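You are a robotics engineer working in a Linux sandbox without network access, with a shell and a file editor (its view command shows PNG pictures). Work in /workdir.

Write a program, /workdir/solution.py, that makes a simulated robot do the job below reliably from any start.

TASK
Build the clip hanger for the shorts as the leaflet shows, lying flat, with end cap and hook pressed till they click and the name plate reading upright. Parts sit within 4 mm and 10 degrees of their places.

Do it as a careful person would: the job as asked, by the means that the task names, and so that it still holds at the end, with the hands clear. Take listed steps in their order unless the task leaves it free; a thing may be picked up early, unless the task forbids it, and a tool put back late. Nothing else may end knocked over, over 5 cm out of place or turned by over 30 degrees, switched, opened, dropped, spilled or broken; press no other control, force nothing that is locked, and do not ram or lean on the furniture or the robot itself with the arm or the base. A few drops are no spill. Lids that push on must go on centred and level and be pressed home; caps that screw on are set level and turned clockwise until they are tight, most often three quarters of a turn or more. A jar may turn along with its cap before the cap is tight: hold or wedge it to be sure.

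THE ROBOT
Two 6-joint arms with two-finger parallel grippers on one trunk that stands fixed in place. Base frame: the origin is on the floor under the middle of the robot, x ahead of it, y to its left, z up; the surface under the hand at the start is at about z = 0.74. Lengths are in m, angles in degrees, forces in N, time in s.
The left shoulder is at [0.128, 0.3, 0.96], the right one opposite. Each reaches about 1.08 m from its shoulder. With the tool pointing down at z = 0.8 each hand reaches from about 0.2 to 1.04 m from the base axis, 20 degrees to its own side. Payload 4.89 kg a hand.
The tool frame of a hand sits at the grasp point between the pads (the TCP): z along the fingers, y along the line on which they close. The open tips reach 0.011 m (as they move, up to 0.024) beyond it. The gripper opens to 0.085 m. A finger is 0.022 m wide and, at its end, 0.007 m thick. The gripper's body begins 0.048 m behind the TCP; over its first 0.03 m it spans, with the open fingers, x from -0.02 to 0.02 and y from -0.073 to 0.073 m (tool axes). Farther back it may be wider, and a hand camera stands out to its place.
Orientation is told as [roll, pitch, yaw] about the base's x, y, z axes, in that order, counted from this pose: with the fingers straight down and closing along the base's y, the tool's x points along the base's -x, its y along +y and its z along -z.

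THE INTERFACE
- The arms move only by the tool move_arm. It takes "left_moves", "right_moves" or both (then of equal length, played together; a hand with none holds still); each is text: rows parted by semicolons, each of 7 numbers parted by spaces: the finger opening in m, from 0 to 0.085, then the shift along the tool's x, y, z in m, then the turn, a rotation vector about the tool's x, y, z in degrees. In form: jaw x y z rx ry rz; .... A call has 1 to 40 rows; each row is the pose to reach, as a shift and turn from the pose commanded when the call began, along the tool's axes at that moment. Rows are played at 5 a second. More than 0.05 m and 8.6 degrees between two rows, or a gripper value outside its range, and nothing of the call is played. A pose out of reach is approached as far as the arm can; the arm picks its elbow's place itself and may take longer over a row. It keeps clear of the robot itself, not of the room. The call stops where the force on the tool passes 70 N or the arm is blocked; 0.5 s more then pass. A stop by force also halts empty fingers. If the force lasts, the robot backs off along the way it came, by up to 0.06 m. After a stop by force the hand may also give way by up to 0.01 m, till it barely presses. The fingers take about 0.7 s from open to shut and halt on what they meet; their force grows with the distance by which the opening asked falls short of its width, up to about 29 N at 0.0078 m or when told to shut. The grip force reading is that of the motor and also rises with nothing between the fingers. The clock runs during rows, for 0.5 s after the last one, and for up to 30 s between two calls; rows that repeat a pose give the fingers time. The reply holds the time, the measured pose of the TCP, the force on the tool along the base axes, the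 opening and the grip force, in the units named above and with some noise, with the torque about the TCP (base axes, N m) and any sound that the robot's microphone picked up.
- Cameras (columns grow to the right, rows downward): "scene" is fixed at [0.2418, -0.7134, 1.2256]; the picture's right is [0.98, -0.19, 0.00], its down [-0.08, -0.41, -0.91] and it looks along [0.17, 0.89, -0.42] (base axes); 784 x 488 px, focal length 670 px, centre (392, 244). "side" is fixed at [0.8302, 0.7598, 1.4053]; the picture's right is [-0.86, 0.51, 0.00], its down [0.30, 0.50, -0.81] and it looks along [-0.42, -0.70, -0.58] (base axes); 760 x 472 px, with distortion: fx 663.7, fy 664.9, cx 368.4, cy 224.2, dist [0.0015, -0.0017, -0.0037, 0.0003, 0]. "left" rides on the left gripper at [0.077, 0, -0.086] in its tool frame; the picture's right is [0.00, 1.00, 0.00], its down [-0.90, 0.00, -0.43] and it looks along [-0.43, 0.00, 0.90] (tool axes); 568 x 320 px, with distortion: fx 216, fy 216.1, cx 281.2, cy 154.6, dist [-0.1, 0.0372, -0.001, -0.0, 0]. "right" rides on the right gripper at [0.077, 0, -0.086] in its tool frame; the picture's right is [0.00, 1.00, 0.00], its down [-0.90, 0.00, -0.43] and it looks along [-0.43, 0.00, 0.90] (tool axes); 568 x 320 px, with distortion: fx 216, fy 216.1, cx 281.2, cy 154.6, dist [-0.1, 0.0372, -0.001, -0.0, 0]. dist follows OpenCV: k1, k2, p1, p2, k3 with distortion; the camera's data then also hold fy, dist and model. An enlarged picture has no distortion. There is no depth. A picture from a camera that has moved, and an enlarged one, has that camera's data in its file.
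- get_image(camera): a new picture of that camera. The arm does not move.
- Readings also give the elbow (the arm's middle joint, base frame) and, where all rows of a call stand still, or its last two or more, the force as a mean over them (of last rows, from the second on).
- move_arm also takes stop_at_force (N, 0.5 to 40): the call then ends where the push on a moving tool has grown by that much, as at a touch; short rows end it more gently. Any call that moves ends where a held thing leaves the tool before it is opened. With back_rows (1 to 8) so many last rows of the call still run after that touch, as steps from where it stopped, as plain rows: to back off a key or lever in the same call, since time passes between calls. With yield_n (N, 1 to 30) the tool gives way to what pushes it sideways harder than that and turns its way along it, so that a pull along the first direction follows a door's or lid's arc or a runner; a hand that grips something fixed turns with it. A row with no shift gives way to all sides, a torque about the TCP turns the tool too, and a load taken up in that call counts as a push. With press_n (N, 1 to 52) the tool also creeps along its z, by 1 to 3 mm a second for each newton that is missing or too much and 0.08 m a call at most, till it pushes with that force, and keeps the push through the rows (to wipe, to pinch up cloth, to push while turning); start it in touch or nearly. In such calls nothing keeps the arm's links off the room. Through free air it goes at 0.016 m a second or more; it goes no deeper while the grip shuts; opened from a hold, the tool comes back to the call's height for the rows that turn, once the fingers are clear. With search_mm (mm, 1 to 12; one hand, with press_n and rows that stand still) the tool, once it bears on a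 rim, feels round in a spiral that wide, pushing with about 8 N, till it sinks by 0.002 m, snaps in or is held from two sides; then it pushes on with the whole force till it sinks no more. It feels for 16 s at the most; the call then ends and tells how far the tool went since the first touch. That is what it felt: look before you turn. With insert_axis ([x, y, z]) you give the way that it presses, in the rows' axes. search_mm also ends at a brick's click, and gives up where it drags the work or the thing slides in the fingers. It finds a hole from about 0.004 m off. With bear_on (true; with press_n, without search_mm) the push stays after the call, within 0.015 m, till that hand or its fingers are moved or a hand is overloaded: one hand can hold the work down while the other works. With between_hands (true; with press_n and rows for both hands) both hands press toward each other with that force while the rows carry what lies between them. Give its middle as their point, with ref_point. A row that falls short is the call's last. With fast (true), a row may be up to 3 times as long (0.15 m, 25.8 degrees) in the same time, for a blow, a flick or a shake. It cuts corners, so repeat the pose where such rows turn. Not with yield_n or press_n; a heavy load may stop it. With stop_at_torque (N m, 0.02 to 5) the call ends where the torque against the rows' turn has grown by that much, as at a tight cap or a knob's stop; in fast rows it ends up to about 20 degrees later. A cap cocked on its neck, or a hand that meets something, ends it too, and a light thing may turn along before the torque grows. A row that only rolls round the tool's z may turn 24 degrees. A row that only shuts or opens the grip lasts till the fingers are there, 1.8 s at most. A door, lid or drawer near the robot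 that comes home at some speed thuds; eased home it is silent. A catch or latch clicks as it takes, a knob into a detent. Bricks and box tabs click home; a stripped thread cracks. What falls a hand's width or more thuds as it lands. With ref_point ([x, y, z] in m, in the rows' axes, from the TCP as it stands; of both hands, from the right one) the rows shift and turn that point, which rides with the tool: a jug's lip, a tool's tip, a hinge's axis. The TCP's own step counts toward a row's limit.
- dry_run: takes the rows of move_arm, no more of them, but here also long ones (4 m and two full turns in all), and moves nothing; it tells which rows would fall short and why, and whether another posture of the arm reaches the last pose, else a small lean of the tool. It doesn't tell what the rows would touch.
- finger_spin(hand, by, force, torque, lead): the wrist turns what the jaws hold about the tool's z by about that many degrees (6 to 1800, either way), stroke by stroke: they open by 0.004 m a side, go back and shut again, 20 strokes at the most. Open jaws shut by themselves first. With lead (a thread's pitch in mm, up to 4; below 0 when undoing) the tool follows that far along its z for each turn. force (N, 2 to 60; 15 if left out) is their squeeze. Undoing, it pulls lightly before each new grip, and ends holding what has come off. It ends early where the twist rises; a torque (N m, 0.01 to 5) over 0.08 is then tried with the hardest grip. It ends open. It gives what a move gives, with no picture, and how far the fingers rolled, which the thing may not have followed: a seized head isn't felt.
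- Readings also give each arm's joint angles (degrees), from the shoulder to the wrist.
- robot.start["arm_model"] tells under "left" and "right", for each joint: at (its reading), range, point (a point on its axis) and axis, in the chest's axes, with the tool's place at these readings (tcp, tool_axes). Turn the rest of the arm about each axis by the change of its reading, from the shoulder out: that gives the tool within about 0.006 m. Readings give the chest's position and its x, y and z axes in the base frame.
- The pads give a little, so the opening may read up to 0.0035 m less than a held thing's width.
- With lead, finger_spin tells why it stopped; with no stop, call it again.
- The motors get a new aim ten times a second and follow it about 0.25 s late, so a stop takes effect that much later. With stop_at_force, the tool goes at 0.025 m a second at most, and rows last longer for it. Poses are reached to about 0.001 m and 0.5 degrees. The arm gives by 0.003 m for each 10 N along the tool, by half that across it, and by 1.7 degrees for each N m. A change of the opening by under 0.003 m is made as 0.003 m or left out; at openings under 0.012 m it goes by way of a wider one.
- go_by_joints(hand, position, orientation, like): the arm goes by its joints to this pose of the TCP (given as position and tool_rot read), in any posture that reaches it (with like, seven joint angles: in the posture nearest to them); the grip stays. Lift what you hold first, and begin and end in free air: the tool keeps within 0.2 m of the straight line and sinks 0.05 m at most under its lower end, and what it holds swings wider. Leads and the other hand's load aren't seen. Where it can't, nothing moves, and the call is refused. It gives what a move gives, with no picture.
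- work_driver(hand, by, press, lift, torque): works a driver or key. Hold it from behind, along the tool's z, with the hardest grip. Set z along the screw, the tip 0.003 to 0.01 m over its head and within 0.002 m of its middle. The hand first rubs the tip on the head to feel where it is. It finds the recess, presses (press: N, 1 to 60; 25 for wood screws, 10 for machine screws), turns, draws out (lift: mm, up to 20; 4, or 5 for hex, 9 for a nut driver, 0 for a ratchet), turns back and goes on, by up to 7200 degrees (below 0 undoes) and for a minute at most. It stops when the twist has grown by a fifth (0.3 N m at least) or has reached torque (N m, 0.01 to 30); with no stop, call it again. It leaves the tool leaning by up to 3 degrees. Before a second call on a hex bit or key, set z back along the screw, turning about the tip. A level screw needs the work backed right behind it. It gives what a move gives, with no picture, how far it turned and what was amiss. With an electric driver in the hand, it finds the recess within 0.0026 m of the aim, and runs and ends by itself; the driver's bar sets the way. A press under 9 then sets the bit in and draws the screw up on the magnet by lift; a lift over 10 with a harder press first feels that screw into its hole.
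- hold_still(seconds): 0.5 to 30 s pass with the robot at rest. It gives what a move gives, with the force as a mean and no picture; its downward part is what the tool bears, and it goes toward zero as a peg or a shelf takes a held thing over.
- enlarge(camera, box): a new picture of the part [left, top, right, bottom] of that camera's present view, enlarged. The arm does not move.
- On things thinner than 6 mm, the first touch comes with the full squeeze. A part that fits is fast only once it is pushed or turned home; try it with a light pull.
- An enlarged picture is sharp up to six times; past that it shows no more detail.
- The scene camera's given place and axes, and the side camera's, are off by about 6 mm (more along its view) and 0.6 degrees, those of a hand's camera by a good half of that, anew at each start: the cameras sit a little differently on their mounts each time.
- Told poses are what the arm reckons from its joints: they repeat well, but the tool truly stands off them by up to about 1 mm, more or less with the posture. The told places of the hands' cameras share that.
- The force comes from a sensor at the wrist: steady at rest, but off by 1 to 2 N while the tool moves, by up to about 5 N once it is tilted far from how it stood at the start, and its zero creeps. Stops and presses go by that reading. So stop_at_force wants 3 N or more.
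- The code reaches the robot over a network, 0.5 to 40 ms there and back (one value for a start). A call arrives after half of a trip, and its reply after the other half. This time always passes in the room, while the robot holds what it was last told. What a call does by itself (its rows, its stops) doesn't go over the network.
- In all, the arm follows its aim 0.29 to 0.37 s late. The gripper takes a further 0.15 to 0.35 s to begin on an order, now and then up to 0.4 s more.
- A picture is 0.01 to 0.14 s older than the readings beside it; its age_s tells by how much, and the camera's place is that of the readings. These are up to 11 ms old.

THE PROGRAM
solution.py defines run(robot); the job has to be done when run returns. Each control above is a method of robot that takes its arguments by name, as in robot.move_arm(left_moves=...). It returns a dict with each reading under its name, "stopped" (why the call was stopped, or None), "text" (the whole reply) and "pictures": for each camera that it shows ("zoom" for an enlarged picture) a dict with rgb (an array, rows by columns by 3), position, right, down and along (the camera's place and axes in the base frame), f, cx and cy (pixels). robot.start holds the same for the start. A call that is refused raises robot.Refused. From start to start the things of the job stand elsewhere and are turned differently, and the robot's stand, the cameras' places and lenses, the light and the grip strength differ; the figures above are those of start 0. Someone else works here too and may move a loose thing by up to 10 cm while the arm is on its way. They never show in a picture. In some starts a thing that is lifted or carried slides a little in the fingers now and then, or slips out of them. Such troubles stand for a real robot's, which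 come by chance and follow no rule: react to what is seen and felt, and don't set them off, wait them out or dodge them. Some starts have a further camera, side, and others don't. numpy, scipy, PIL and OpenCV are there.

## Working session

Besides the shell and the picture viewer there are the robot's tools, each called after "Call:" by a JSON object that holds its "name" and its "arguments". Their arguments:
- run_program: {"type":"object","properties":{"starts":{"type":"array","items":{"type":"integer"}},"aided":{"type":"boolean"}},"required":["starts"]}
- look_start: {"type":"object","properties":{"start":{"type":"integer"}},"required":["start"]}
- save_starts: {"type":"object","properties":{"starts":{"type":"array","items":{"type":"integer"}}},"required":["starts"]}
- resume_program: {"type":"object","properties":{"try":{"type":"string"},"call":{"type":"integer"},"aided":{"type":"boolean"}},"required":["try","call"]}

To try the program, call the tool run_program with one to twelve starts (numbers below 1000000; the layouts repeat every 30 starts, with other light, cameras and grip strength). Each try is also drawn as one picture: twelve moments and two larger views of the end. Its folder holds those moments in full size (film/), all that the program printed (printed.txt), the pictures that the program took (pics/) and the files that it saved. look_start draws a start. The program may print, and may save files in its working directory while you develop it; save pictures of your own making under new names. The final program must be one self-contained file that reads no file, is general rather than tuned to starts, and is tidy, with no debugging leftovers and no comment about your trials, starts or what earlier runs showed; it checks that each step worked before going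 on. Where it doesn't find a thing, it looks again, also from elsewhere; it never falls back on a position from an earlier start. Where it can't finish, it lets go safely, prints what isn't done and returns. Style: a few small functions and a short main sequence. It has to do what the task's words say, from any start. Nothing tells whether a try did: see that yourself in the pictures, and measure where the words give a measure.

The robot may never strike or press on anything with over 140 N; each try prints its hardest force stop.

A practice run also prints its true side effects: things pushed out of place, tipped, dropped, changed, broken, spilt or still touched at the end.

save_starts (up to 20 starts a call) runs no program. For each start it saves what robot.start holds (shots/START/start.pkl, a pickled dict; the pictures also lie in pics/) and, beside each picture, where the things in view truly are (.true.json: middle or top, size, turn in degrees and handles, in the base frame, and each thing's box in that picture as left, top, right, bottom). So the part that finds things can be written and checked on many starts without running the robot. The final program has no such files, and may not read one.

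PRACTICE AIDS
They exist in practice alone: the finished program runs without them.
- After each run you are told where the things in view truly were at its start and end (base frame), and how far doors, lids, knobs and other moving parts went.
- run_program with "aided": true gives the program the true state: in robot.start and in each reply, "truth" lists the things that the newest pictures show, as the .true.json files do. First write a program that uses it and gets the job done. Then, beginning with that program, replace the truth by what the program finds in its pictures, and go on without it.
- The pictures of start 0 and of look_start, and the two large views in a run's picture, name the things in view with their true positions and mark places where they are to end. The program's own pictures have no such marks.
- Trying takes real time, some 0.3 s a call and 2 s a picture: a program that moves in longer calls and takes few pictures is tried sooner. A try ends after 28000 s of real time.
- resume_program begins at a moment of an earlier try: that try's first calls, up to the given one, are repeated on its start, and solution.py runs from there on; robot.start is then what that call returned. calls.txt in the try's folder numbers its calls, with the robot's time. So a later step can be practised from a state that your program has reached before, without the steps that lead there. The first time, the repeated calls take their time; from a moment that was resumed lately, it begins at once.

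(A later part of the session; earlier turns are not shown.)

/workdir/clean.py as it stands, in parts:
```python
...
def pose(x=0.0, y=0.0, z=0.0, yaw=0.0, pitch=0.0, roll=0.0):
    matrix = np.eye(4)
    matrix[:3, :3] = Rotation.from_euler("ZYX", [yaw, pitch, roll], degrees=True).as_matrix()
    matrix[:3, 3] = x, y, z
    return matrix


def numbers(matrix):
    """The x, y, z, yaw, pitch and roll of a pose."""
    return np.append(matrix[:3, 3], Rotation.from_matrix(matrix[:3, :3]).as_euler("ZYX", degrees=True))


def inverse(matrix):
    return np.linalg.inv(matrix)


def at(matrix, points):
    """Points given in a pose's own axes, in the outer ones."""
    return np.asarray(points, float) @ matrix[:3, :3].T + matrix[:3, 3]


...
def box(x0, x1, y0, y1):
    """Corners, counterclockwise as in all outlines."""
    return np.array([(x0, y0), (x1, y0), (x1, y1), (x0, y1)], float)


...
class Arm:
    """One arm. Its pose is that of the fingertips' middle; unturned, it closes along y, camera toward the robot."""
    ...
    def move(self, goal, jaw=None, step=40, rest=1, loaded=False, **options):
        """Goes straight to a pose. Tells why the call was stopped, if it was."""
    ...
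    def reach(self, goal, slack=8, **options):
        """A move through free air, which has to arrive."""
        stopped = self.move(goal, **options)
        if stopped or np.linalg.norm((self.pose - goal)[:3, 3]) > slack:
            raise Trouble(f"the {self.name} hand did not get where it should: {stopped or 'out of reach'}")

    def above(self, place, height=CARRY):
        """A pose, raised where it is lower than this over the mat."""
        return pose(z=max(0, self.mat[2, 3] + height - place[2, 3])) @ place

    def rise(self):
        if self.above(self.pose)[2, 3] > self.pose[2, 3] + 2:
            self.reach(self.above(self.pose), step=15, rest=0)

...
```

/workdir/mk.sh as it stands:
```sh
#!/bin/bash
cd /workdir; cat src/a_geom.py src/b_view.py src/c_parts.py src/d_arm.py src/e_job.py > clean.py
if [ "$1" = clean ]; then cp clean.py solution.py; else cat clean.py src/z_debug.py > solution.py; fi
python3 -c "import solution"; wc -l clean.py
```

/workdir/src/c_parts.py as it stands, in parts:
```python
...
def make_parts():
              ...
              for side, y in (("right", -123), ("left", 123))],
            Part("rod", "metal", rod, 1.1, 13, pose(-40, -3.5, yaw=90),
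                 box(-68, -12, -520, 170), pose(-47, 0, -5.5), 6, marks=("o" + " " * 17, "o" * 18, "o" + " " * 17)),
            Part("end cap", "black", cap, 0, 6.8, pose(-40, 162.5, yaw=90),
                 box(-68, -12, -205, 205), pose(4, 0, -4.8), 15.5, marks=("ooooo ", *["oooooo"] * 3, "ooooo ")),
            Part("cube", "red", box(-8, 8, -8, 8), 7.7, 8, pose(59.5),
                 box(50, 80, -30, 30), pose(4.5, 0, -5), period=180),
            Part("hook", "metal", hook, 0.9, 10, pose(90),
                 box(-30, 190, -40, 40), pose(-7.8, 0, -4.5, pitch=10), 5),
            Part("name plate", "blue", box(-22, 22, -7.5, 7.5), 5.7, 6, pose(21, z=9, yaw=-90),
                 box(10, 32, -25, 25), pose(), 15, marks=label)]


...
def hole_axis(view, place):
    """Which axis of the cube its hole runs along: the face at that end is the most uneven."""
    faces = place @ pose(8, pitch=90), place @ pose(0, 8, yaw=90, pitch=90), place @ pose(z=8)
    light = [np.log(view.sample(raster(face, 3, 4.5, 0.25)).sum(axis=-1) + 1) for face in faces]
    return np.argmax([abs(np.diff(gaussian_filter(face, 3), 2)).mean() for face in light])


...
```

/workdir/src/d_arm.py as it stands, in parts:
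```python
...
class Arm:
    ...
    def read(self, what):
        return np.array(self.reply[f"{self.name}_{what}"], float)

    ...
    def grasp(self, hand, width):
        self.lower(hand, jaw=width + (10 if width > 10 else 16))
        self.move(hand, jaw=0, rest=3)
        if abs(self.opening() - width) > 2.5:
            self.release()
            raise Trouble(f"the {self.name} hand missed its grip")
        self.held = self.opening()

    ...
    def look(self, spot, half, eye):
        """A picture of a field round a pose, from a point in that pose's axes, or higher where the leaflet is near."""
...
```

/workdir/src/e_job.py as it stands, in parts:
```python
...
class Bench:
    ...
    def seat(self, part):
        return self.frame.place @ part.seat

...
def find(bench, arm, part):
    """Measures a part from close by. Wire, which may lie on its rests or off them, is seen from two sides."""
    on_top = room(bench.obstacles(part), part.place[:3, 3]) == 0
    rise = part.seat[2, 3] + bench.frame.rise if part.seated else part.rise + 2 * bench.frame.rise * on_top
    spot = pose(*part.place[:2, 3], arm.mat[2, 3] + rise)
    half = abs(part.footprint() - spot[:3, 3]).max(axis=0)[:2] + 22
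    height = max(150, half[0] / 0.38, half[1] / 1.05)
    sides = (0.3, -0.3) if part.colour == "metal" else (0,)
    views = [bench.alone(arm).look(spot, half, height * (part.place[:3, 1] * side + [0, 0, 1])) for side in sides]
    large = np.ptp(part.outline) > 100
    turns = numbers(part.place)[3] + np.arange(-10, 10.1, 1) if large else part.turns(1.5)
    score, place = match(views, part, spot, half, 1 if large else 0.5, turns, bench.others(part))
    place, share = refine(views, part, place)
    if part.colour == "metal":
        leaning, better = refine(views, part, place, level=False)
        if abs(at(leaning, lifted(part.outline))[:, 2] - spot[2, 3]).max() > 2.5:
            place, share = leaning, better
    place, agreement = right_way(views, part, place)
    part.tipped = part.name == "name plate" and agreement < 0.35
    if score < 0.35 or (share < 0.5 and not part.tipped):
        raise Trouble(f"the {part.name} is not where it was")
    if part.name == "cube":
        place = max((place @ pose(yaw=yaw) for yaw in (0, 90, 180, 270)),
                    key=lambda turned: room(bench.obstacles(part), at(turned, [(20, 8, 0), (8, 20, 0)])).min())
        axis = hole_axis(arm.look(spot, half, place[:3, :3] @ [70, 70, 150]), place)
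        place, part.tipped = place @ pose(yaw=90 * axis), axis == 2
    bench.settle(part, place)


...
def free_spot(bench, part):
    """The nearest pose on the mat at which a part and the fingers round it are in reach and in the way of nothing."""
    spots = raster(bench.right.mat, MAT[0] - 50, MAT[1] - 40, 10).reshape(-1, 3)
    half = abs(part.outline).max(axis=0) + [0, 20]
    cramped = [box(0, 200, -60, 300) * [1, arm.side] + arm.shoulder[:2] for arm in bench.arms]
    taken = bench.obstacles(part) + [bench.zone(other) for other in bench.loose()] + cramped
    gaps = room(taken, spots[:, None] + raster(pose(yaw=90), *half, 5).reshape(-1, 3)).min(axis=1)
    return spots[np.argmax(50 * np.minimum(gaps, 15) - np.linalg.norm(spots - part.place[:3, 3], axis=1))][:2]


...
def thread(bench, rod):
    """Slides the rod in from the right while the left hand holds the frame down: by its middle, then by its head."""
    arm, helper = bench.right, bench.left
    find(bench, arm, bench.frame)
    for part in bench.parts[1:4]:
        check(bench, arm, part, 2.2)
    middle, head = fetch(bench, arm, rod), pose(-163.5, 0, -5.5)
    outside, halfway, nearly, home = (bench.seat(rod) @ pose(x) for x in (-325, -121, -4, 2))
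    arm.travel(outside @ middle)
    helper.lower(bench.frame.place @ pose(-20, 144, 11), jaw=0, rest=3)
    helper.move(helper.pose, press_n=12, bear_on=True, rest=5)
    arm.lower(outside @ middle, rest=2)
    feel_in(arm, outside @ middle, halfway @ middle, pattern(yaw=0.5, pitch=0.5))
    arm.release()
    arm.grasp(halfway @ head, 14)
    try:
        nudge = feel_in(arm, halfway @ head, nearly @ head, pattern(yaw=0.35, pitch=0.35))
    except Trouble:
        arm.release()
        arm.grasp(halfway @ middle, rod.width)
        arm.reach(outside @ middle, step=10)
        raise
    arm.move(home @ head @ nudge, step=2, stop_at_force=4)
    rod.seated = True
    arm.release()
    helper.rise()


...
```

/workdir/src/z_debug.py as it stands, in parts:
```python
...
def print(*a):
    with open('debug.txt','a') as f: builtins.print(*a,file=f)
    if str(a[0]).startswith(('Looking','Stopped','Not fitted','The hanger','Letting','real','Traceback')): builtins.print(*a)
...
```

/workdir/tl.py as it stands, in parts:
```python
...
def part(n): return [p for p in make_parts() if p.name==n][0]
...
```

```bash
cd /workdir; python3 - <<'E'
import pickle,glob,numpy as np
for d in sorted(glob.glob('runs/024_*')):
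    L=pickle.load(open(d+'/log.pkl','rb'))
    print(d,[(t['name'],t['tilt'],t['foot_top_z']) for t in L['last'] if t['name'] in('swivel hook','name plate','size cube')])
print([t for t in L['last'] if t['name']=='swivel hook'])
E
python3 - <<'E'
p='/workdir/src/e_job.py'; s=open(p).read()
s=s.replace('''        axis = hole_axis(arm.look(spot, half, place[:3, :3] @ [70, 70, 150]), place)
''','''        sideways = spot @ pose(yaw=90 * arm.side)
        axis = hole_axis(arm.look(sideways, half, at(inverse(sideways) @ place, [70, 70, 150])), place)
''')
s=s.replace("box(0, 200, -60, 300) * [1, arm.side]","box(0, 270, -190, 300) * [1, arm.side]")
s=s.replace('''    outside, halfway, nearly, home = (bench.seat(rod) @ pose(x) for x in (-325, -121, -4, 2))
''','''    outside = bench.seat(rod) @ pose(-325)
    halfway, nearly, home = (bench.seat(rod) @ pose(x, z=1.2) for x in (-121, -4, 2))     # the head clears the mat
''')
s=s.replace("    arm.grasp(halfway @ head, 14)\n","    arm.grasp(pose(z=-1.2) @ halfway @ head, 14)\n")
open(p,'w').write(s)
p='/workdir/src/c_parts.py'; s=open(p).read()
s=s.replace("pose(-7.8, 0, -4.5, pitch=10), 5)","pose(-7.8, 0, -4.5), 5)")
open(p,'w').write(s)
E
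./mk.sh
```

```text
runs/024_start0 [('size cube', 90, [0.746, 0.762]), ('name plate', 0, [0.757, 0.769]), ('swivel hook', 90, [0.749, 0.759])]
runs/024_start10 [('size cube', 90, [0.746, 0.762]), ('name plate', 0, [0.757, 0.769]), ('swivel hook', 90, [0.749, 0.759])]
runs/024_start13 [('size cube', 90, [0.746, 0.762]), ('name plate', 0, [0.757, 0.769]), ('swivel hook', 90, [0.749, 0.759])]
runs/024_start15 [('size cube', 90, [0.746, 0.762]), ('name plate', 0, [0.746, 0.758]), ('swivel hook', 90, [0.751, 0.761])]
runs/024_start17 [('size cube', 90, [0.746, 0.762]), ('name plate', 0, [0.757, 0.769]), ('swivel hook', 90, [0.749, 0.759])]
runs/024_start18 [('size cube', 90, [0.746, 0.762]), ('name plate', 0, [0.757, 0.769]), ('swivel hook', 90, [0.749, 0.759])]
runs/024_start19 [('size cube', 90, [0.746, 0.762]), ('name plate', 0, [0.757, 0.769]), ('swivel hook', 90, [0.749, 0.759])]
runs/024_start3 [('size cube', 90, [0.746, 0.762]), ('name plate', 0, [0.757, 0.769]), ('swivel hook', 90, [0.749, 0.759])]
runs/024_start34 [('size cube', 90, [0.746, 0.762]), ('name plate', 0, [0.757, 0.769]), ('swivel hook', 90, [0.749, 0.759])]
runs/024_start35 [('size cube', 90, [0.746, 0.762]), ('name plate', 0, [0.757, 0.769]), ('swivel hook', 90, [0.749, 0.759])]
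runs/024_start7 [('size cube', 90, [0.746, 0.762]), ('name plate', 0, [0.746, 0.758]), ('swivel hook', 90, [0.751, 0.761])]
runs/024_start8 [('size cube', 90, [0.746, 0.762]), ('name plate', 0, [0.757, 0.769]), ('swivel hook', 90, [0.749, 0.759])]
[{'name': 'swivel hook', 'centre': [0.579, 0.026, 0.754], 'size': [0.047, 0.01, 0.112], 'yaw': -90.0, 'tilt': 90, 'foot_top_z': [0.749, 0.759]}]
853 clean.py
```

View /workdir/runs/024_start18/film.png

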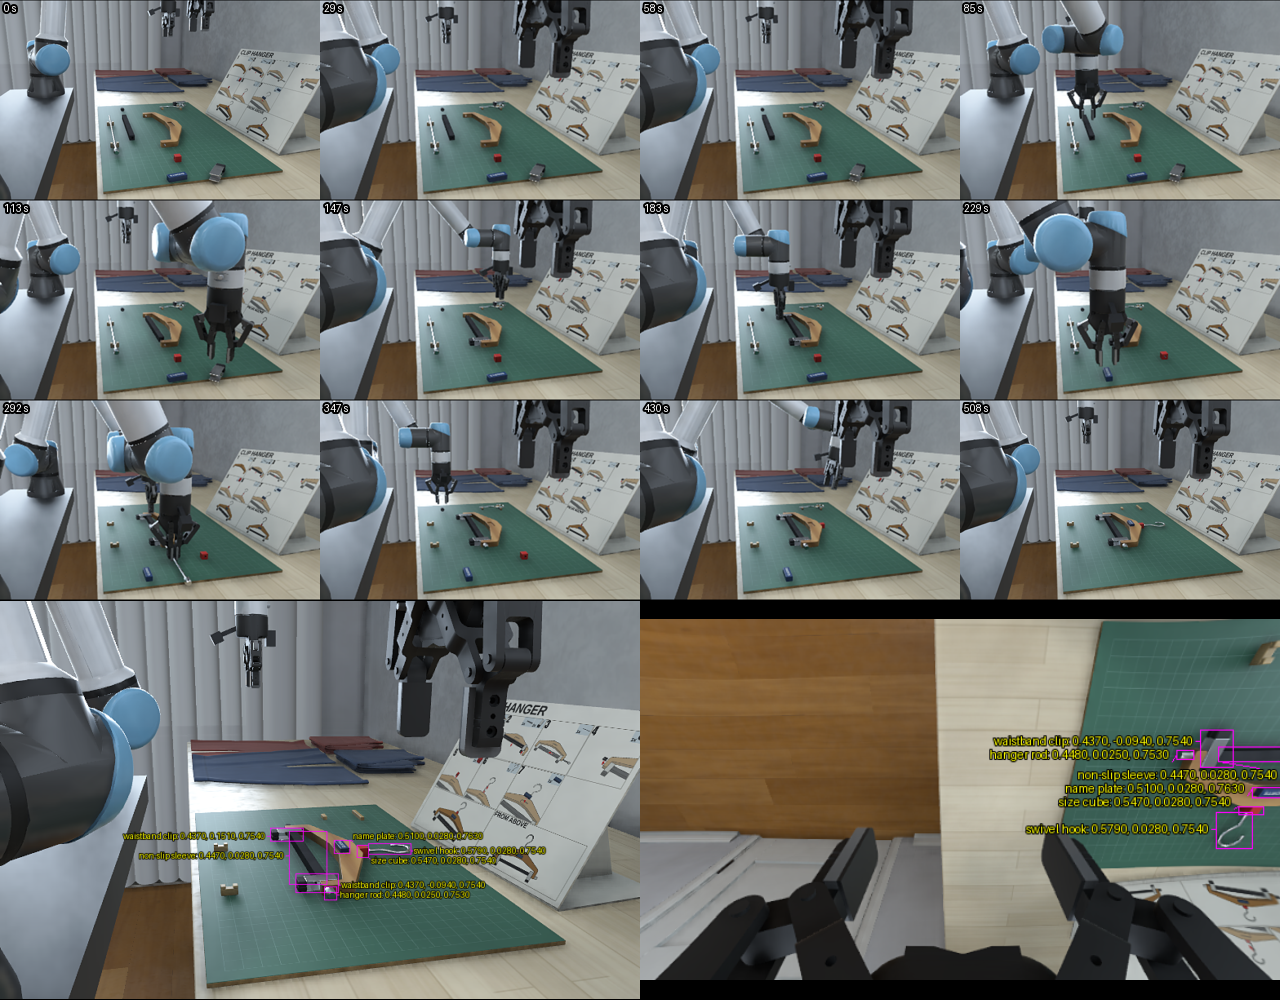

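```bash
cd /workdir; cat > src/t_drop.py <<'E'

# ---- practice harness: lets go of parts on the way
P={'rod':0.6,'hook':0.6,'end cap':0.5,'name plate':0.5,'cube':0.35,'right clip':0.2,'left clip':0.2,'sleeve':0.3}
SKIP=[(352,-168),(593,-352)]
SEED=1
DROP={}
_fetch=fetch
def fetch(bench,arm,part):
    r=_fetch(bench,arm,part)
    if part.name in DROP: arm.drop=DROP.pop(part.name); arm.dropname=part.name
    return r
_travel=Arm.travel
def travel(self,goal,**k):
    f=getattr(self,'drop',None)
    if f is not None and self.held:
        self.drop=None; self.rise()
        path=self.path(self.above(goal),5)
        self.reach(path[min(len(path)-1,int(f*len(path)))],rest=0)
        held=self.held; self.held=0
        print(f'DROP {self.dropname} at {f:.2f} {numbers(self.pose)}'); builtins.print('drop',self.dropname)
        self.move(self.pose,jaw=held+8,rest=3); self.held=held; self.jaw=0
    return _travel(self,goal,**k)
Arm.travel=travel
_run2=run
def run(robot):
    T={t['name']:t for t in robot.start['truth']}
    c=np.round(np.array(T['name plate']['centre'][:2])*1000) if 'name plate' in T else np.array([1,1])
    rng=np.random.default_rng([SEED,*np.abs(c).astype(int)])
    if not any(np.abs(c-s).max()<3 for s in SKIP):
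        for n,p in P.items():
            if rng.random()<p: DROP[n]=rng.uniform(0.05,1)
    _run2(robot)
E
cat clean.py src/z_debug.py src/t_drop.py > solution.py; python3 -c "import solution"
```

```text
(no output)
```

Call:
{"name": "run_program", "arguments": {"starts": [7,15,0,1,2,3,4,5,6,9,17,18], "aided": true}}

```text
start 7: the program ran to its end; ended at 512 s after 298 calls; force stops 0; side effects: none; picture: runs/026_start7/film.png
truly, at the start (base frame, m): waistband clip middle [0.54, 0.152, 0.754], turned 136.0 degrees; waistband clip middle [0.269, -0.271, 0.754], turned -5.0 degrees; non-slip sleeve middle [0.317, 0.06, 0.754], turned -177.0 degrees; hanger rod middle [0.262, 0.01, 0.759], turned -180.0 degrees; size cube middle [0.41, -0.21, 0.754], turned -90.0 degrees; name plate middle [0.352, -0.168, 0.752], turned 95.0 degrees; rod end cap middle [0.322, 0.28, 0.753], turned 90.0 degrees; swivel hook middle [0.534, 0.27, 0.756], turned -90.0 degrees; wooden hanger frame middle [0.44, 0.03, 0.754], turned -90.0 degrees; clip hanger leaflet middle [0.767, 0.038, 0.873], turned -90.0 degrees; green project board middle [0.432, 0.03, 0.75], turned -90.0 degrees
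truly, at the end (base frame, m): waistband clip middle [0.388, 0.151, 0.754], turned -90.0 degrees; waistband clip middle [0.388, -0.094, 0.754], turned -90.0 degrees; non-slip sleeve middle [0.398, 0.028, 0.754], turned -9.0 degrees; hanger rod middle [0.398, 0.026, 0.753], turned -180.0 degrees; size cube middle [0.497, 0.029, 0.754], turned -90.0 degrees; name plate middle [0.461, 0.029, 0.763], turned -90.0 degrees; rod end cap middle [0.398, 0.192, 0.753], turned 0.0 degrees; swivel hook middle [0.53, 0.028, 0.754], turned -90.0 degrees
The hanger is built.
real 903 moves 219 pics 52

start 15: the program ran to its end; ended at 520 s after 278 calls; force stops 0; side effects: none; picture: runs/026_start15/film.png
truly, at the start (base frame, m): waistband clip middle [0.777, 0.271, 0.754], turned 175.0 degrees; waistband clip middle [0.666, -0.352, 0.754], turned -76.0 degrees; non-slip sleeve middle [0.567, -0.04, 0.754], turned 180.0 degrees; hanger rod middle [0.512, -0.09, 0.759], turned -180.0 degrees; size cube middle [0.66, -0.31, 0.754], turned -90.0 degrees; name plate middle [0.593, -0.352, 0.752], turned 132.0 degrees; rod end cap middle [0.572, 0.18, 0.753], turned 90.0 degrees; swivel hook middle [0.784, 0.17, 0.756], turned -90.0 degrees; wooden hanger frame middle [0.69, -0.07, 0.754], turned -90.0 degrees; green project board middle [0.682, -0.07, 0.75], turned -90.0 degrees; clip hanger leaflet middle [1.022, -0.073, 0.873], turned -90.0 degrees
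truly, at the end (base frame, m): waistband clip middle [0.639, 0.051, 0.754], turned -90.0 degrees; waistband clip middle [0.637, -0.194, 0.754], turned -90.0 degrees; non-slip sleeve middle [0.648, -0.072, 0.754], turned -8.0 degrees; hanger rod middle [0.649, -0.074, 0.753], turned 180.0 degrees; size cube middle [0.748, -0.071, 0.754], turned -90.0 degrees; name plate middle [0.71, -0.072, 0.763], turned -91.0 degrees; rod end cap middle [0.65, 0.092, 0.753], turned 0.0 degrees; swivel hook middle [0.78, -0.072, 0.754], turned -90.0 degrees
Looking again: the left clip is off its place
The hanger is built.
real 849 moves 211 pics 56

start 0: the program ran to its end; ended at 718 s after 388 calls; force stops 0; side effects: none; picture: runs/026_start0/film.png
truly, at the start (base frame, m): waistband clip middle [0.373, 0.288, 0.754], turned -163.0 degrees; waistband clip middle [0.226, -0.075, 0.754], turned 176.0 degrees; non-slip sleeve middle [0.317, 0.11, 0.754], turned 178.0 degrees; hanger rod middle [0.262, 0.06, 0.759], turned -180.0 degrees; size cube middle [0.41, -0.16, 0.754], turned -90.0 degrees; name plate middle [0.577, -0.215, 0.752], turned 149.0 degrees; rod end cap middle [0.322, 0.33, 0.753], turned 90.0 degrees; swivel hook middle [0.534, 0.32, 0.756], turned -90.0 degrees; wooden hanger frame middle [0.44, 0.08, 0.754], turned -90.0 degrees; clip hanger leaflet middle [0.771, 0.079, 0.873], turned -87.0 degrees; green project board middle [0.432, 0.08, 0.75], turned -90.0 degrees
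truly, at the end (base frame, m): waistband clip middle [0.388, 0.201, 0.754], turned -90.0 degrees; waistband clip middle [0.388, -0.044, 0.754], turned -90.0 degrees; non-slip sleeve middle [0.398, 0.078, 0.754], turned -8.0 degrees; hanger rod middle [0.399, 0.076, 0.753], turned -180.0 degrees; size cube middle [0.498, 0.078, 0.754], turned -90.0 degrees; name plate middle [0.46, 0.078, 0.763], turned -90.0 degrees; rod end cap middle [0.399, 0.242, 0.753], turned -180.0 degrees; swivel hook middle [0.53, 0.078, 0.754], turned -90.0 degrees
drop rod
Looking again: the right hand lost its load
Looking again: the right clip is off its place
drop end cap
Looking again: the left hand lost its load
drop cube
Looking again: the right hand lost its load
drop hook
Looking again: the left hand lost its load
The hanger is built.
real 1144 moves 278 pics 91

start 1: the program ran to its end; ended at 354 s after 163 calls; force stops 0; side effects: none; picture: runs/026_start1/film.png
truly, at the start (base frame, m): waistband clip middle [0.433, 0.311, 0.754], turned -167.0 degrees; waistband clip middle [0.389, -0.377, 0.752], turned -42.0 degrees; non-slip sleeve middle [0.367, 0.01, 0.754], turned 176.0 degrees; hanger rod middle [0.312, -0.039, 0.759], turned -180.0 degrees; size cube middle [0.46, -0.26, 0.754], turned -90.0 degrees; name plate middle [0.539, -0.333, 0.752], turned 133.0 degrees; rod end cap middle [0.372, 0.23, 0.753], turned 90.0 degrees; swivel hook middle [0.584, 0.22, 0.756], turned -90.0 degrees; wooden hanger frame middle [0.49, -0.02, 0.754], turned -90.0 degrees; green project board middle [0.482, -0.02, 0.75], turned -90.0 degrees; clip hanger leaflet middle [0.815, 0.003, 0.873], turned -89.0 degrees
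truly, at the end (base frame, m): waistband clip middle [0.433, 0.311, 0.754], turned -167.0 degrees; waistband clip middle [0.412, -0.137, 0.757], turned -167.0 degrees; non-slip sleeve middle [0.45, -0.019, 0.754], turned 175.0 degrees; hanger rod middle [0.312, -0.039, 0.759], turned -180.0 degrees; size cube middle [0.46, -0.26, 0.754], turned -90.0 degrees; name plate middle [0.539, -0.333, 0.752], turned 133.0 degrees; rod end cap middle [0.372, 0.23, 0.753], turned 90.0 degrees; swivel hook middle [0.584, 0.22, 0.756], turned -90.0 degrees
drop sleeve
Looking again: the right hand lost its load
drop right clip
Looking again: the right hand lost its load
Looking again: the right hand did not get where it should: stopped in row 4 (right hand): the force on the tool changed by as much as was asked; the commanded pose now lies on the row's line, as far along as the tool got
Looking again: the right clip is not where it was
Looking again: the right hand did not get where it should: stopped in row 4 (right hand): the force on the tool changed by as much as was asked; the commanded pose now lies on the row's line, as far along as the tool got
Looking again: the end cap is not where it was
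Looking again: the right clip is not where it was
Not fitted: right clip, left clip, rod, end cap, cube, hook, name plate
real 620 moves 101 pics 55

start 2: the program ran to its end; ended at 727 s after 403 calls; force stops 0; side effects: none; picture: runs/026_start2/film.png
truly, at the start (base frame, m): waistband clip middle [0.305, 0.305, 0.754], turned -8.0 degrees; waistband clip middle [0.659, -0.159, 0.754], turned -40.0 degrees; non-slip sleeve middle [0.367, 0.06, 0.754], turned 176.0 degrees; hanger rod middle [0.312, 0.01, 0.759], turned -180.0 degrees; size cube middle [0.46, -0.21, 0.754], turned -90.0 degrees; name plate middle [0.476, -0.159, 0.752], turned 9.0 degrees; rod end cap middle [0.372, 0.28, 0.753], turned 90.0 degrees; swivel hook middle [0.584, 0.27, 0.756], turned -90.0 degrees; wooden hanger frame middle [0.49, 0.03, 0.754], turned -90.0 degrees; green project board middle [0.482, 0.03, 0.75], turned -90.0 degrees; clip hanger leaflet middle [0.812, 0.032, 0.873], turned -90.0 degrees
truly, at the end (base frame, m): waistband clip middle [0.438, 0.146, 0.754], turned -90.0 degrees; waistband clip middle [0.437, -0.099, 0.754], turned -90.0 degrees; non-slip sleeve middle [0.447, 0.023, 0.754], turned -8.0 degrees; hanger rod middle [0.448, 0.02, 0.753], turned 180.0 degrees; size cube middle [0.547, 0.023, 0.754], turned 90.0 degrees; name plate middle [0.509, 0.023, 0.763], turned -90.0 degrees; rod end cap middle [0.449, 0.186, 0.753], turned -1.0 degrees; swivel hook middle [0.58, 0.022, 0.754], turned -90.0 degrees
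drop right clip
Looking again: the right hand lost its load
drop end cap
Looking again: the left hand lost its load
Looking again: the part did not click
Looking again: the name plate is not where it was
drop name plate
Looking again: the right hand lost its load
The hanger is built.
real 1256 moves 305 pics 80

start 3: the program ran to its end; ended at 486 s after 234 calls; force stops 0; side effects: none; picture: runs/026_start3/film.png
truly, at the start (base frame, m): waistband clip middle [0.65, 0.167, 0.754], turned -15.0 degrees; waistband clip middle [0.513, -0.199, 0.754], turned -33.0 degrees; non-slip sleeve middle [0.367, 0.06, 0.754], turned -176.0 degrees; hanger rod middle [0.312, 0.01, 0.759], turned -180.0 degrees; size cube middle [0.46, -0.21, 0.754], turned -90.0 degrees; name plate middle [0.507, -0.305, 0.752], turned 16.0 degrees; rod end cap middle [0.372, 0.28, 0.753], turned 90.0 degrees; swivel hook middle [0.584, 0.27, 0.756], turned -90.0 degrees; clip hanger leaflet middle [0.825, 0.029, 0.873], turned -94.0 degrees; wooden hanger frame middle [0.49, 0.03, 0.754], turned -90.0 degrees; green project board middle [0.482, 0.03, 0.75], turned -90.0 degrees
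truly, at the end (base frame, m): waistband clip middle [0.46, 0.157, 0.765], turned -84.0 degrees; waistband clip middle [0.439, -0.089, 0.754], turned -90.0 degrees; non-slip sleeve middle [0.45, 0.033, 0.754], turned -180.0 degrees; hanger rod middle [0.312, 0.011, 0.759], turned -180.0 degrees; size cube middle [0.46, -0.21, 0.754], turned -90.0 degrees; name plate middle [0.507, -0.305, 0.752], turned 16.0 degrees; rod end cap middle [0.372, 0.28, 0.753], turned 90.0 degrees; swivel hook middle [0.584, 0.27, 0.756], turned -90.0 degrees
Looking again: the sleeve is not where it was
drop sleeve
Looking again: the right hand lost its load
drop right clip
Looking again: the right hand lost its load
drop left clip
Looking again: the left hand lost its load
Looking again: the left clip is not where it was
Looking again: the left clip is not where it was
Looking again: the left hand did not get where it should: stopped in row 6 (left hand): the force on the tool changed by as much as was asked; the commanded pose now lies on the row's line, as far along as the tool got
Looking again: the left hand did not get where it should: stopped in row 6 (left hand): the force on the tool changed by as much as was asked; the commanded pose now lies on the row's line, as far along as the tool got
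Looking again: the left clip is not where it was
Not fitted: left clip, rod, end cap, cube, hook, name plate
real 803 moves 147 pics 75

start 4: the program ran to its end; ended at 317 s after 163 calls; force stops 0; side effects: none; picture: runs/026_start4/film.png
truly, at the start (base frame, m): waistband clip middle [0.643, 0.261, 0.754], turned 151.0 degrees; waistband clip middle [0.733, -0.199, 0.754], turned -50.0 degrees; non-slip sleeve middle [0.467, -0.04, 0.754], turned 171.0 degrees; hanger rod middle [0.412, -0.09, 0.759], turned -180.0 degrees; size cube middle [0.56, -0.31, 0.754], turned -90.0 degrees; name plate middle [0.693, -0.342, 0.752], turned -120.0 degrees; rod end cap middle [0.472, 0.18, 0.753], turned 90.0 degrees; swivel hook middle [0.684, 0.17, 0.756], turned -90.0 degrees; wooden hanger frame middle [0.59, -0.07, 0.754], turned -90.0 degrees; green project board middle [0.582, -0.07, 0.75], turned -90.0 degrees
truly, at the end (base frame, m): waistband clip middle [0.643, 0.261, 0.754], turned 151.0 degrees; waistband clip middle [0.61, -0.201, 0.765], turned -73.0 degrees; non-slip sleeve middle [0.551, -0.068, 0.754], turned 173.0 degrees; hanger rod middle [0.412, -0.089, 0.759], turned -180.0 degrees; size cube middle [0.56, -0.31, 0.754], turned -90.0 degrees; name plate middle [0.693, -0.342, 0.752], turned -120.0 degrees; rod end cap middle [0.472, 0.18, 0.753], turned 90.0 degrees; swivel hook middle [0.684, 0.17, 0.756], turned -90.0 degrees
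drop right clip
Looking again: the right hand lost its load
Looking again: the right hand did not get where it should: stopped in row 6 (right hand): the force on the tool changed by as much as was asked; the commanded pose now lies on the row's line, as far along as the tool got
Looking again: the right hand did not get where it should: stopped in row 5 (right hand): the force on the tool changed by as much as was asked; the commanded pose now lies on the row's line, as far along as the tool got
Looking again: the right hand did not get where it should: stopped in row 5 (right hand): the force on the tool changed by as much as was asked; the commanded pose now lies on the row's line, as far along as the tool got
Looking again: the right clip is not where it was
Looking again: the right clip is not where it was
Not fitted: right clip, left clip, rod, end cap, cube, hook, name plate
real 597 moves 97 pics 56

start 5: the program ran to its end; ended at 614 s after 328 calls; force stops 0; side effects: none; picture: runs/026_start5/film.png
truly, at the start (base frame, m): waistband clip middle [0.599, 0.293, 0.754], turned 57.0 degrees; waistband clip middle [0.524, -0.229, 0.754], turned -53.0 degrees; non-slip sleeve middle [0.317, 0.01, 0.754], turned 172.0 degrees; hanger rod middle [0.262, -0.04, 0.759], turned -180.0 degrees; size cube middle [0.41, -0.26, 0.754], turned -90.0 degrees; name plate middle [0.602, -0.178, 0.752], turned -139.0 degrees; rod end cap middle [0.322, 0.23, 0.753], turned 90.0 degrees; swivel hook middle [0.534, 0.22, 0.756], turned -90.0 degrees; wooden hanger frame middle [0.44, -0.02, 0.754], turned -90.0 degrees; clip hanger leaflet middle [0.766, -0.021, 0.873], turned -91.0 degrees; green project board middle [0.432, -0.02, 0.75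], turned -90.0 degrees
truly, at the end (base frame, m): waistband clip middle [0.387, 0.101, 0.754], turned -90.0 degrees; waistband clip middle [0.388, -0.143, 0.754], turned -90.0 degrees; non-slip sleeve middle [0.398, -0.021, 0.754], turned -7.0 degrees; hanger rod middle [0.398, -0.024, 0.753], turned -180.0 degrees; size cube middle [0.497, -0.021, 0.754], turned -90.0 degrees; name plate middle [0.46, -0.022, 0.763], turned -90.0 degrees; rod end cap middle [0.398, 0.142, 0.753], turned 0.0 degrees; swivel hook middle [0.53, -0.022, 0.754], turned -90.0 degrees
drop sleeve
Looking again: the right hand lost its load
drop rod
Looking again: the right hand lost its load
drop name plate
Looking again: the right hand lost its load
The hanger is built.
real 1053 moves 241 pics 71

start 6: the program ran to its end; ended at 575 s after 295 calls; force stops 0; side effects: none; picture: runs/026_start6/film.png
truly, at the start (base frame, m): waistband clip middle [0.558, 0.253, 0.754], turned 164.0 degrees; waistband clip middle [0.595, -0.259, 0.754], turned -26.0 degrees; non-slip sleeve middle [0.367, -0.04, 0.754], turned 172.0 degrees; hanger rod middle [0.312, -0.09, 0.759], turned -180.0 degrees; size cube middle [0.46, -0.31, 0.754], turned -90.0 degrees; name plate middle [0.665, -0.249, 0.752], turned 79.0 degrees; rod end cap middle [0.372, 0.18, 0.753], turned 90.0 degrees; swivel hook middle [0.584, 0.17, 0.756], turned -90.0 degrees; clip hanger leaflet middle [0.823, -0.101, 0.873], turned -94.0 degrees; wooden hanger frame middle [0.49, -0.07, 0.754], turned -90.0 degrees; green project board middle [0.482, -0.07, 0.75], turned -90.0 degrees
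truly, at the end (base frame, m): waistband clip middle [0.44, 0.053, 0.754], turned -90.0 degrees; waistband clip middle [0.44, -0.192, 0.754], turned 90.0 degrees; non-slip sleeve middle [0.45, -0.069, 0.754], turned -127.0 degrees; hanger rod middle [0.397, -0.267, 0.749], turned 1.0 degrees; size cube middle [0.53, -0.312, 0.754], turned 0.0 degrees; name plate middle [0.665, -0.249, 0.752], turned 79.0 degrees; rod end cap middle [0.372, 0.179, 0.753], turned 90.0 degrees; swivel hook middle [0.584, 0.17, 0.756], turned -90.0 degrees; blue denim shorts middle [0.517, 0.82, 0.745], its own corners (two of the hem, then the upper outer ends) [[0.755, 1.136, 0.753], [0.754, 0.504, 0.748], [0.276, 0.622, 0.747], [0.276, 1.015, 0.757]], the middle of its top edge [0.275, 0.82, 0.744], 100% lying open
drop right clip
Looking again: the right hand lost its load
drop rod
Looking again: the right hand lost its load
Looking again: the right hand missed its grip
Looking again: the right hand missed its grip
Looking again: the right hand missed its grip
Looking again: the right hand missed its grip
Looking again: the right hand missed its grip
Not fitted: rod, end cap, cube, hook, name plate
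real 892 moves 192 pics 90

start 9: the program ran to its end; ended at 666 s after 384 calls; force stops 0; side effects: none; picture: runs/026_start9/film.png
truly, at the start (base frame, m): waistband clip middle [0.55, 0.283, 0.754], turned -57.0 degrees; waistband clip middle [0.547, -0.007, 0.754], turned -38.0 degrees; non-slip sleeve middle [0.317, 0.01, 0.754], turned 168.0 degrees; hanger rod middle [0.262, -0.04, 0.759], turned -180.0 degrees; size cube middle [0.41, -0.26, 0.754], turned -90.0 degrees; name plate middle [0.344, -0.24, 0.752], turned -121.0 degrees; rod end cap middle [0.322, 0.23, 0.753], turned 90.0 degrees; swivel hook middle [0.534, 0.22, 0.756], turned -90.0 degrees; clip hanger leaflet middle [0.761, -0.087, 0.873], turned -90.0 degrees; wooden hanger frame middle [0.44, -0.02, 0.754], turned -90.0 degrees; green project board middle [0.432, -0.02, 0.75], turned -90.0 degrees
truly, at the end (base frame, m): waistband clip middle [0.388, 0.1, 0.754], turned -90.0 degrees; waistband clip middle [0.388, -0.144, 0.754], turned -90.0 degrees; non-slip sleeve middle [0.398, -0.022, 0.754], turned -8.0 degrees; hanger rod middle [0.399, -0.025, 0.753], turned -180.0 degrees; size cube middle [0.497, -0.022, 0.754], turned 90.0 degrees; name plate middle [0.461, -0.022, 0.763], turned -90.0 degrees; rod end cap middle [0.398, 0.141, 0.753], turned 0.0 degrees; swivel hook middle [0.53, -0.022, 0.754], turned -90.0 degrees
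drop sleeve
Looking again: the right hand lost its load
drop right clip
Looking again: the right hand lost its load
drop cube
Looking again: the right hand lost its load
drop name plate
Looking again: the right hand lost its load
The hanger is built.
real 1126 moves 284 pics 78

start 17: the program ran to its end; ended at 921 s after 507 calls; force stops 0; side effects: none; picture: runs/026_start17/film.png
truly, at the start (base frame, m): waistband clip middle [0.348, 0.126, 0.754], turned -42.0 degrees; waistband clip middle [0.564, -0.363, 0.754], turned 138.0 degrees; non-slip sleeve middle [0.367, -0.04, 0.754], turned -179.0 degrees; hanger rod middle [0.312, -0.089, 0.759], turned -180.0 degrees; size cube middle [0.46, -0.31, 0.754], turned -90.0 degrees; name plate middle [0.453, -0.247, 0.752], turned -169.0 degrees; rod end cap middle [0.372, 0.18, 0.753], turned 90.0 degrees; swivel hook middle [0.584, 0.17, 0.756], turned -90.0 degrees; clip hanger leaflet middle [0.802, -0.121, 0.873], turned -90.0 degrees; wooden hanger frame middle [0.49, -0.07, 0.754], turned -90.0 degrees; green project board middle [0.482, -0.07, 0.75], turned -90.0 degrees
truly, at the end (base frame, m): waistband clip middle [0.438, 0.05, 0.754], turned -90.0 degrees; waistband clip middle [0.438, -0.195, 0.754], turned -90.0 degrees; non-slip sleeve middle [0.448, -0.072, 0.754], turned -8.0 degrees; hanger rod middle [0.449, -0.075, 0.753], turned -180.0 degrees; size cube middle [0.547, -0.072, 0.754], turned -90.0 degrees; name plate middle [0.523, -0.183, 0.752], turned -91.0 degrees; rod end cap middle [0.449, 0.091, 0.753], turned 0.0 degrees; swivel hook middle [0.58, -0.073, 0.754], turned -90.0 degrees; blue denim shorts middle [0.516, 0.82, 0.745], its own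 corners (two of the hem, then the upper outer ends) [[0.754, 1.137, 0.753], [0.754, 0.504, 0.748], [0.275, 0.622, 0.747], [0.276, 1.015, 0.757]], the middle of its top edge [0.275, 0.821, 0.744], 100% lying open
drop right clip
Looking again: the right hand lost its load
Looking again: the right hand lost its load
drop rod
Looking again: the right hand lost its load
Looking again: the right clip is off its place
drop end cap
Looking again: the left hand lost its load
drop name plate
Looking again: the right hand lost its load
Looking again: the right hand did not get where it should: stopped in row 5 (right hand): the force on the tool changed by as much as was asked; the commanded pose now lies on the row's line, as far along as the tool got
Looking again: the right hand did not get where it should: stopped in row 5 (right hand): the force on the tool changed by as much as was asked; the commanded pose now lies on the row's line, as far along as the tool got
Looking again: the right hand did not get where it should: stopped in row 5 (right hand): the force on the tool changed by as much as was asked; the commanded pose now lies on the row's line, as far along as the tool got
Looking again: the right hand did not get where it should: stopped in row 5 (right hand): the force on the tool changed by as much as was asked; the commanded pose now lies on the row's line, as far along as the tool got
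Looking again: the right hand did not get where it should: stopped in row 5 (right hand): the force on the tool changed by as much as was asked; the commanded pose now lies on the row's line, as far along as the tool got
Not fitted: name plate
real 1419 moves 351 pics 124

start 18: the program ran to its end; ended at 812 s after 453 calls; force stops 0; side effects: none; picture: runs/026_start18/film.png
truly, at the start (base frame, m): waistband clip middle [0.634, 0.322, 0.754], turned -82.0 degrees; waistband clip middle [0.528, -0.298, 0.754], turned 139.0 degrees; non-slip sleeve middle [0.367, 0.06, 0.754], turned -179.0 degrees; hanger rod middle [0.312, 0.01, 0.759], turned -180.0 degrees; size cube middle [0.46, -0.21, 0.754], turned -90.0 degrees; name plate middle [0.432, -0.296, 0.752], turned -174.0 degrees; rod end cap middle [0.372, 0.28, 0.753], turned 90.0 degrees; swivel hook middle [0.584, 0.27, 0.756], turned -90.0 degrees; wooden hanger frame middle [0.49, 0.03, 0.754], turned -90.0 degrees; green project board middle [0.482, 0.03, 0.75], turned -90.0 degrees; clip hanger leaflet middle [0.818, -0.011, 0.873], turned -85.0 degrees
truly, at the end (base frame, m): waistband clip middle [0.438, 0.151, 0.754], turned -90.0 degrees; waistband clip middle [0.437, -0.094, 0.754], turned -90.0 degrees; non-slip sleeve middle [0.447, 0.028, 0.754], turned -5.0 degrees; hanger rod middle [0.448, 0.026, 0.753], turned 180.0 degrees; size cube middle [0.547, 0.028, 0.754], turned -90.0 degrees; name plate middle [0.51, 0.028, 0.763], turned -91.0 degrees; rod end cap middle [0.449, 0.192, 0.753], turned 0.0 degrees; swivel hook middle [0.58, 0.028, 0.754], turned -90.0 degrees
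drop sleeve
Looking again: the right hand lost its load
drop rod
Looking again: the right hand lost its load
drop end cap
Looking again: the left hand lost its load
drop cube
Looking again: the right hand lost its load
drop hook
Looking again: the left hand lost its load
drop name plate
Looking again: the right hand lost its load
The hanger is built.
real 1313 moves 325 pics 100
```

```bash
cd /workdir; f(){ echo "== $1"; grep -v "^   survey\|find frame" runs/026_start$1/debug.txt | sed 's/stopped in row/S/; s/(\(right\|left\) hand).*//' | sed 's/  */ /g' | cut -c1-200; }; f 1 | sed -n '/DROP right/,$p'; f 3 | sed -n '/DROP left/,$p'; f 4 | sed -n '/DROP right/,$p'
```

```text
DROP right clip at 0.89 [ 418.8 -166.6 776.2 4.8 0.1 -0. ]
Looking again: the right hand lost its load
survey t=179/109
lay_aside end cap t=193/188
 find end cap (right) pic 32 sc 0.59 ag 0.33 [ 412.1 -152.2 752.9 103.9 -0. -0. ] 0.52 | true [372. 230. 753.] yaw 90.0 tilt 90 z [746. 759.] | seat err 
 t213 right [ 411.1 -148.5 749.1 103.9 -0. -0. ] err [ 0.02 0.4 18.39 -0.02 -0.1 0.1 ] F [0.4 0.6 1.5] w 25.6 S 4 
Looking again: the right hand did not get where it should: S 4 
survey t=218/188
set_in right clip t=231/226
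 find right clip (right) pic 38 sc 0.53 ag 0.13 [ 731.2 -179.5 754.1 -89.4 0. 0. ] 0.44 | true [ 412. -137. 757.] yaw -167.0 tilt 90 z [746. 768.] | seat err 
Looking again: the right clip is not where it was
survey t=252/226
lay_aside end cap t=265/261
 find end cap (right) pic 43 sc 0.79 ag 0.49 [ 390.8 -142.8 752.9 106.4 -0. -0. ] 0.50 | true [372. 230. 753.] yaw 90.0 tilt 90 z [746. 759.] | seat err 
 t287 right [ 389.7 -139.1 749.1 106.4 -0. -0. ] err [-0.45 0. 18.59 0.24 0.2 -0.1 ] F [-0.3 0. 0.2] w 25.2 S 4 
Looking again: the right hand did not get where it should: S 4 
survey t=292/261
lay_aside end cap t=305/301
 find end cap (right) pic 48 sc 0.79 ag 0.49 [ 390.7 -143.3 752.9 106.7 -0. -0. ] 0.48 | true [372. 230. 753.] yaw 90.0 tilt 90 z [746. 759.] | seat err 
Looking again: the end cap is not where it was
survey t=322/301
set_in right clip t=335/330
 find right clip (right) pic 54 sc 0.54 ag 0.12 [ 731.3 -179.3 754.1 -89.5 0. 0. ] 0.45 | true [ 412. -137. 757.] yaw -167.0 tilt 90 z [746. 768.] | seat err 
Looking again: the right clip is not where it was
Not fitted: right clip, left clip, rod, end cap, cube, hook, name plate
real 620 moves 101 pics 55
DROP left clip at 0.82 [458.2 153.6 775.9 11.7 0.1 0.1]
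Looking again: the left hand lost its load
survey t=263/288
set_in left clip t=300/295
 find left clip (left) pic 48 sc 0.96 ag 0.89 [462.6 158. 753.9 6.9 -0. -0. ] 0.49 | true [460. 157. 765.] yaw -84.0 tilt 23 z [746. 784.] | seat err 
Looking again: the left clip is not where it was
survey t=315/325
set_in left clip t=338/333
 find left clip (left) pic 54 sc 0.97 ag 0.88 [461.7 158.3 753.9 7.2 0. -0. ] 0.49 | true [460. 157. 765.] yaw -84.0 tilt 23 z [746. 784.] | seat err 
Looking again: the left clip is not where it was
survey t=350/360
set_in left clip t=373/368
 find left clip (left) pic 60 sc 0.96 ag 0.89 [462.4 158.1 753.9 7.2 -0. 0. ] 0.53 | true [460. 157. 765.] yaw -84.0 tilt 23 z [746. 784.] | seat err 
lay_aside left clip t=385/391
 find left clip (left) pic 61 sc 0.96 ag 0.88 [462.7 157.9 753.9 6.9 0. -0. ] 0.52 | true [460. 157. 765.] yaw -84.0 tilt 23 z [746. 784.] | seat err 
 t397 left [445.4 155.8 748.9 6.9 0. -0. ] err [-0.15 -0.39 11.82 0.15 0.2 -0.1 ] F [-0.6 -0.2 1.6] w 32.4 S 6 
Looking again: the left hand did not get where it should: S 6 
survey t=385/402
set_in left clip t=414/410
 find left clip (left) pic 67 sc 0.96 ag 0.88 [462.6 158.1 753.9 7.3 0. 0. ] 0.53 | true [460. 157. 765.] yaw -84.0 tilt 23 z [746. 784.] | seat err 
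lay_aside left clip t=430/436
 find left clip (left) pic 68 sc 0.96 ag 0.87 [462.5 157.8 753.9 7. 0. -0. ] 0.51 | true [460. 157. 765.] yaw -84.0 tilt 23 z [746. 784.] | seat err 
 t442 left [445.2 155.7 748.9 7. 0. -0. ] err [-0.12 0.14 11.92 0.22 0.1 0. ] F [-0.6 0. 1.2] w 32.4 S 6 
Looking again: the left hand did not get where it should: S 6 
survey t=430/446
set_in left clip t=459/454
 find left clip (left) pic 74 sc 0.96 ag 0.87 [462.1 158. 753.9 7.1 0. -0. ] 0.49 | true [460. 157. 765.] yaw -84.0 tilt 23 z [746. 784.] | seat err 
Looking again: the left clip is not where it was
Not fitted: left clip, rod, end cap, cube, hook, name plate
real 803 moves 147 pics 75
DROP right clip at 0.60 [ 597. -199.7 775.8 15.1 -0. 0. ]
Looking again: the right hand lost its load
survey t=125/60
set_in right clip t=138/134
 find right clip (right) pic 27 sc 0.99 ag 0.70 [ 607.6 -198.7 753.8 11.8 0. -0. ] 0.65 | true [ 609. -196. 766.] yaw -85.0 tilt 25 z [746. 786.] | seat err 
lay_aside right clip t=157/134
 find right clip (right) pic 28 sc 0.99 ag 0.73 [ 607.7 -198.1 753.8 11.2 -0. -0. ] 0.63 | true [ 609. -196. 766.] yaw -85.0 tilt 25 z [746. 786.] | seat err 
 t164 right [ 590.6 -201.5 748.8 11.2 -0. -0. ] err [-0.36 0.17 12.55 0.2 0.1 0. ] F [0.2 0.5 1. ] w 32.4 S 6 
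Looking again: the right hand did not get where it should: S 6 
survey t=168/134
set_in right clip t=182/177
 find right clip (right) pic 34 sc 0.99 ag 0.65 [ 607.4 -199.6 753.8 14. 0. -0. ] 0.61 | true [ 609. -196. 766.] yaw -83.0 tilt 25 z [746. 786.] | seat err 
lay_aside right clip t=199/177
 find right clip (right) pic 35 sc 0.99 ag 0.73 [ 607.8 -199.1 753.8 13.5 0. -0. ] 0.65 | true [ 609. -196. 766.] yaw -83.0 tilt 25 z [746. 786.] | seat err 
 t205 right [ 590.9 -203.2 748.8 13.5 0. -0. ] err [-0.3 -0.18 12.45 0.1 0.2 0. ] F [-0.4 0.5 0.8] w 31.7 S 5 
Looking again: the right hand did not get where it should: S 5 
survey t=209/177
set_in right clip t=222/218
 find right clip (right) pic 41 sc 0.98 ag 0.70 [ 609. -202.4 753.8 20.3 0. -0. ] 0.63 | true [ 610. -200. 765.] yaw -76.0 tilt 24 z [746. 784.] | seat err 
lay_aside right clip t=237/218
 find right clip (right) pic 42 sc 0.98 ag 0.72 [ 609.1 -202.5 753.8 20.2 0. -0. ] 0.65 | true [ 610. -200. 765.] yaw -76.0 tilt 24 z [746. 784.] | seat err 
 t244 right [ 592.8 -208.5 748.8 20.2 0. -0. ] err [ 0.19 -0.57 12.45 -0.15 -0. 0.2 ] F [-1. -0.4 1.2] w 32.4 S 5 
Looking again: the right hand did not get where it should: S 5 
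survey t=247/218
set_in right clip t=261/256
 find right clip (right) pic 48 sc 0.98 ag 0.69 [ 609.2 -203.7 753.8 22.9 0. -0. ] 0.60 | true [ 610. -201. 765.] yaw -73.0 tilt 24 z [746. 784.] | seat err 
lay_aside right clip t=276/256
 find right clip (right) pic 49 sc 0.98 ag 0.75 [ 610.5 -200.8 753.8 15.8 -0. 0. ] 0.45 | true [ 610. -201. 765.] yaw -73.0 tilt 24 z [746. 784.] | seat err 
Looking again: the right clip is not where it was
survey t=283/256
set_in right clip t=296/292
 find right clip (right) pic 55 sc 0.97 ag 0.67 [ 610.7 -200.9 753.8 16. 0. 0. ] 0.42 | true [ 610. -201. 765.] yaw -73.0 tilt 24 z [746. 784.] | seat err 
Looking again: the right clip is not where it was
Not fitted: right clip, left clip, rod, end cap, cube, hook, name plate
real 597 moves 97 pics 56
```

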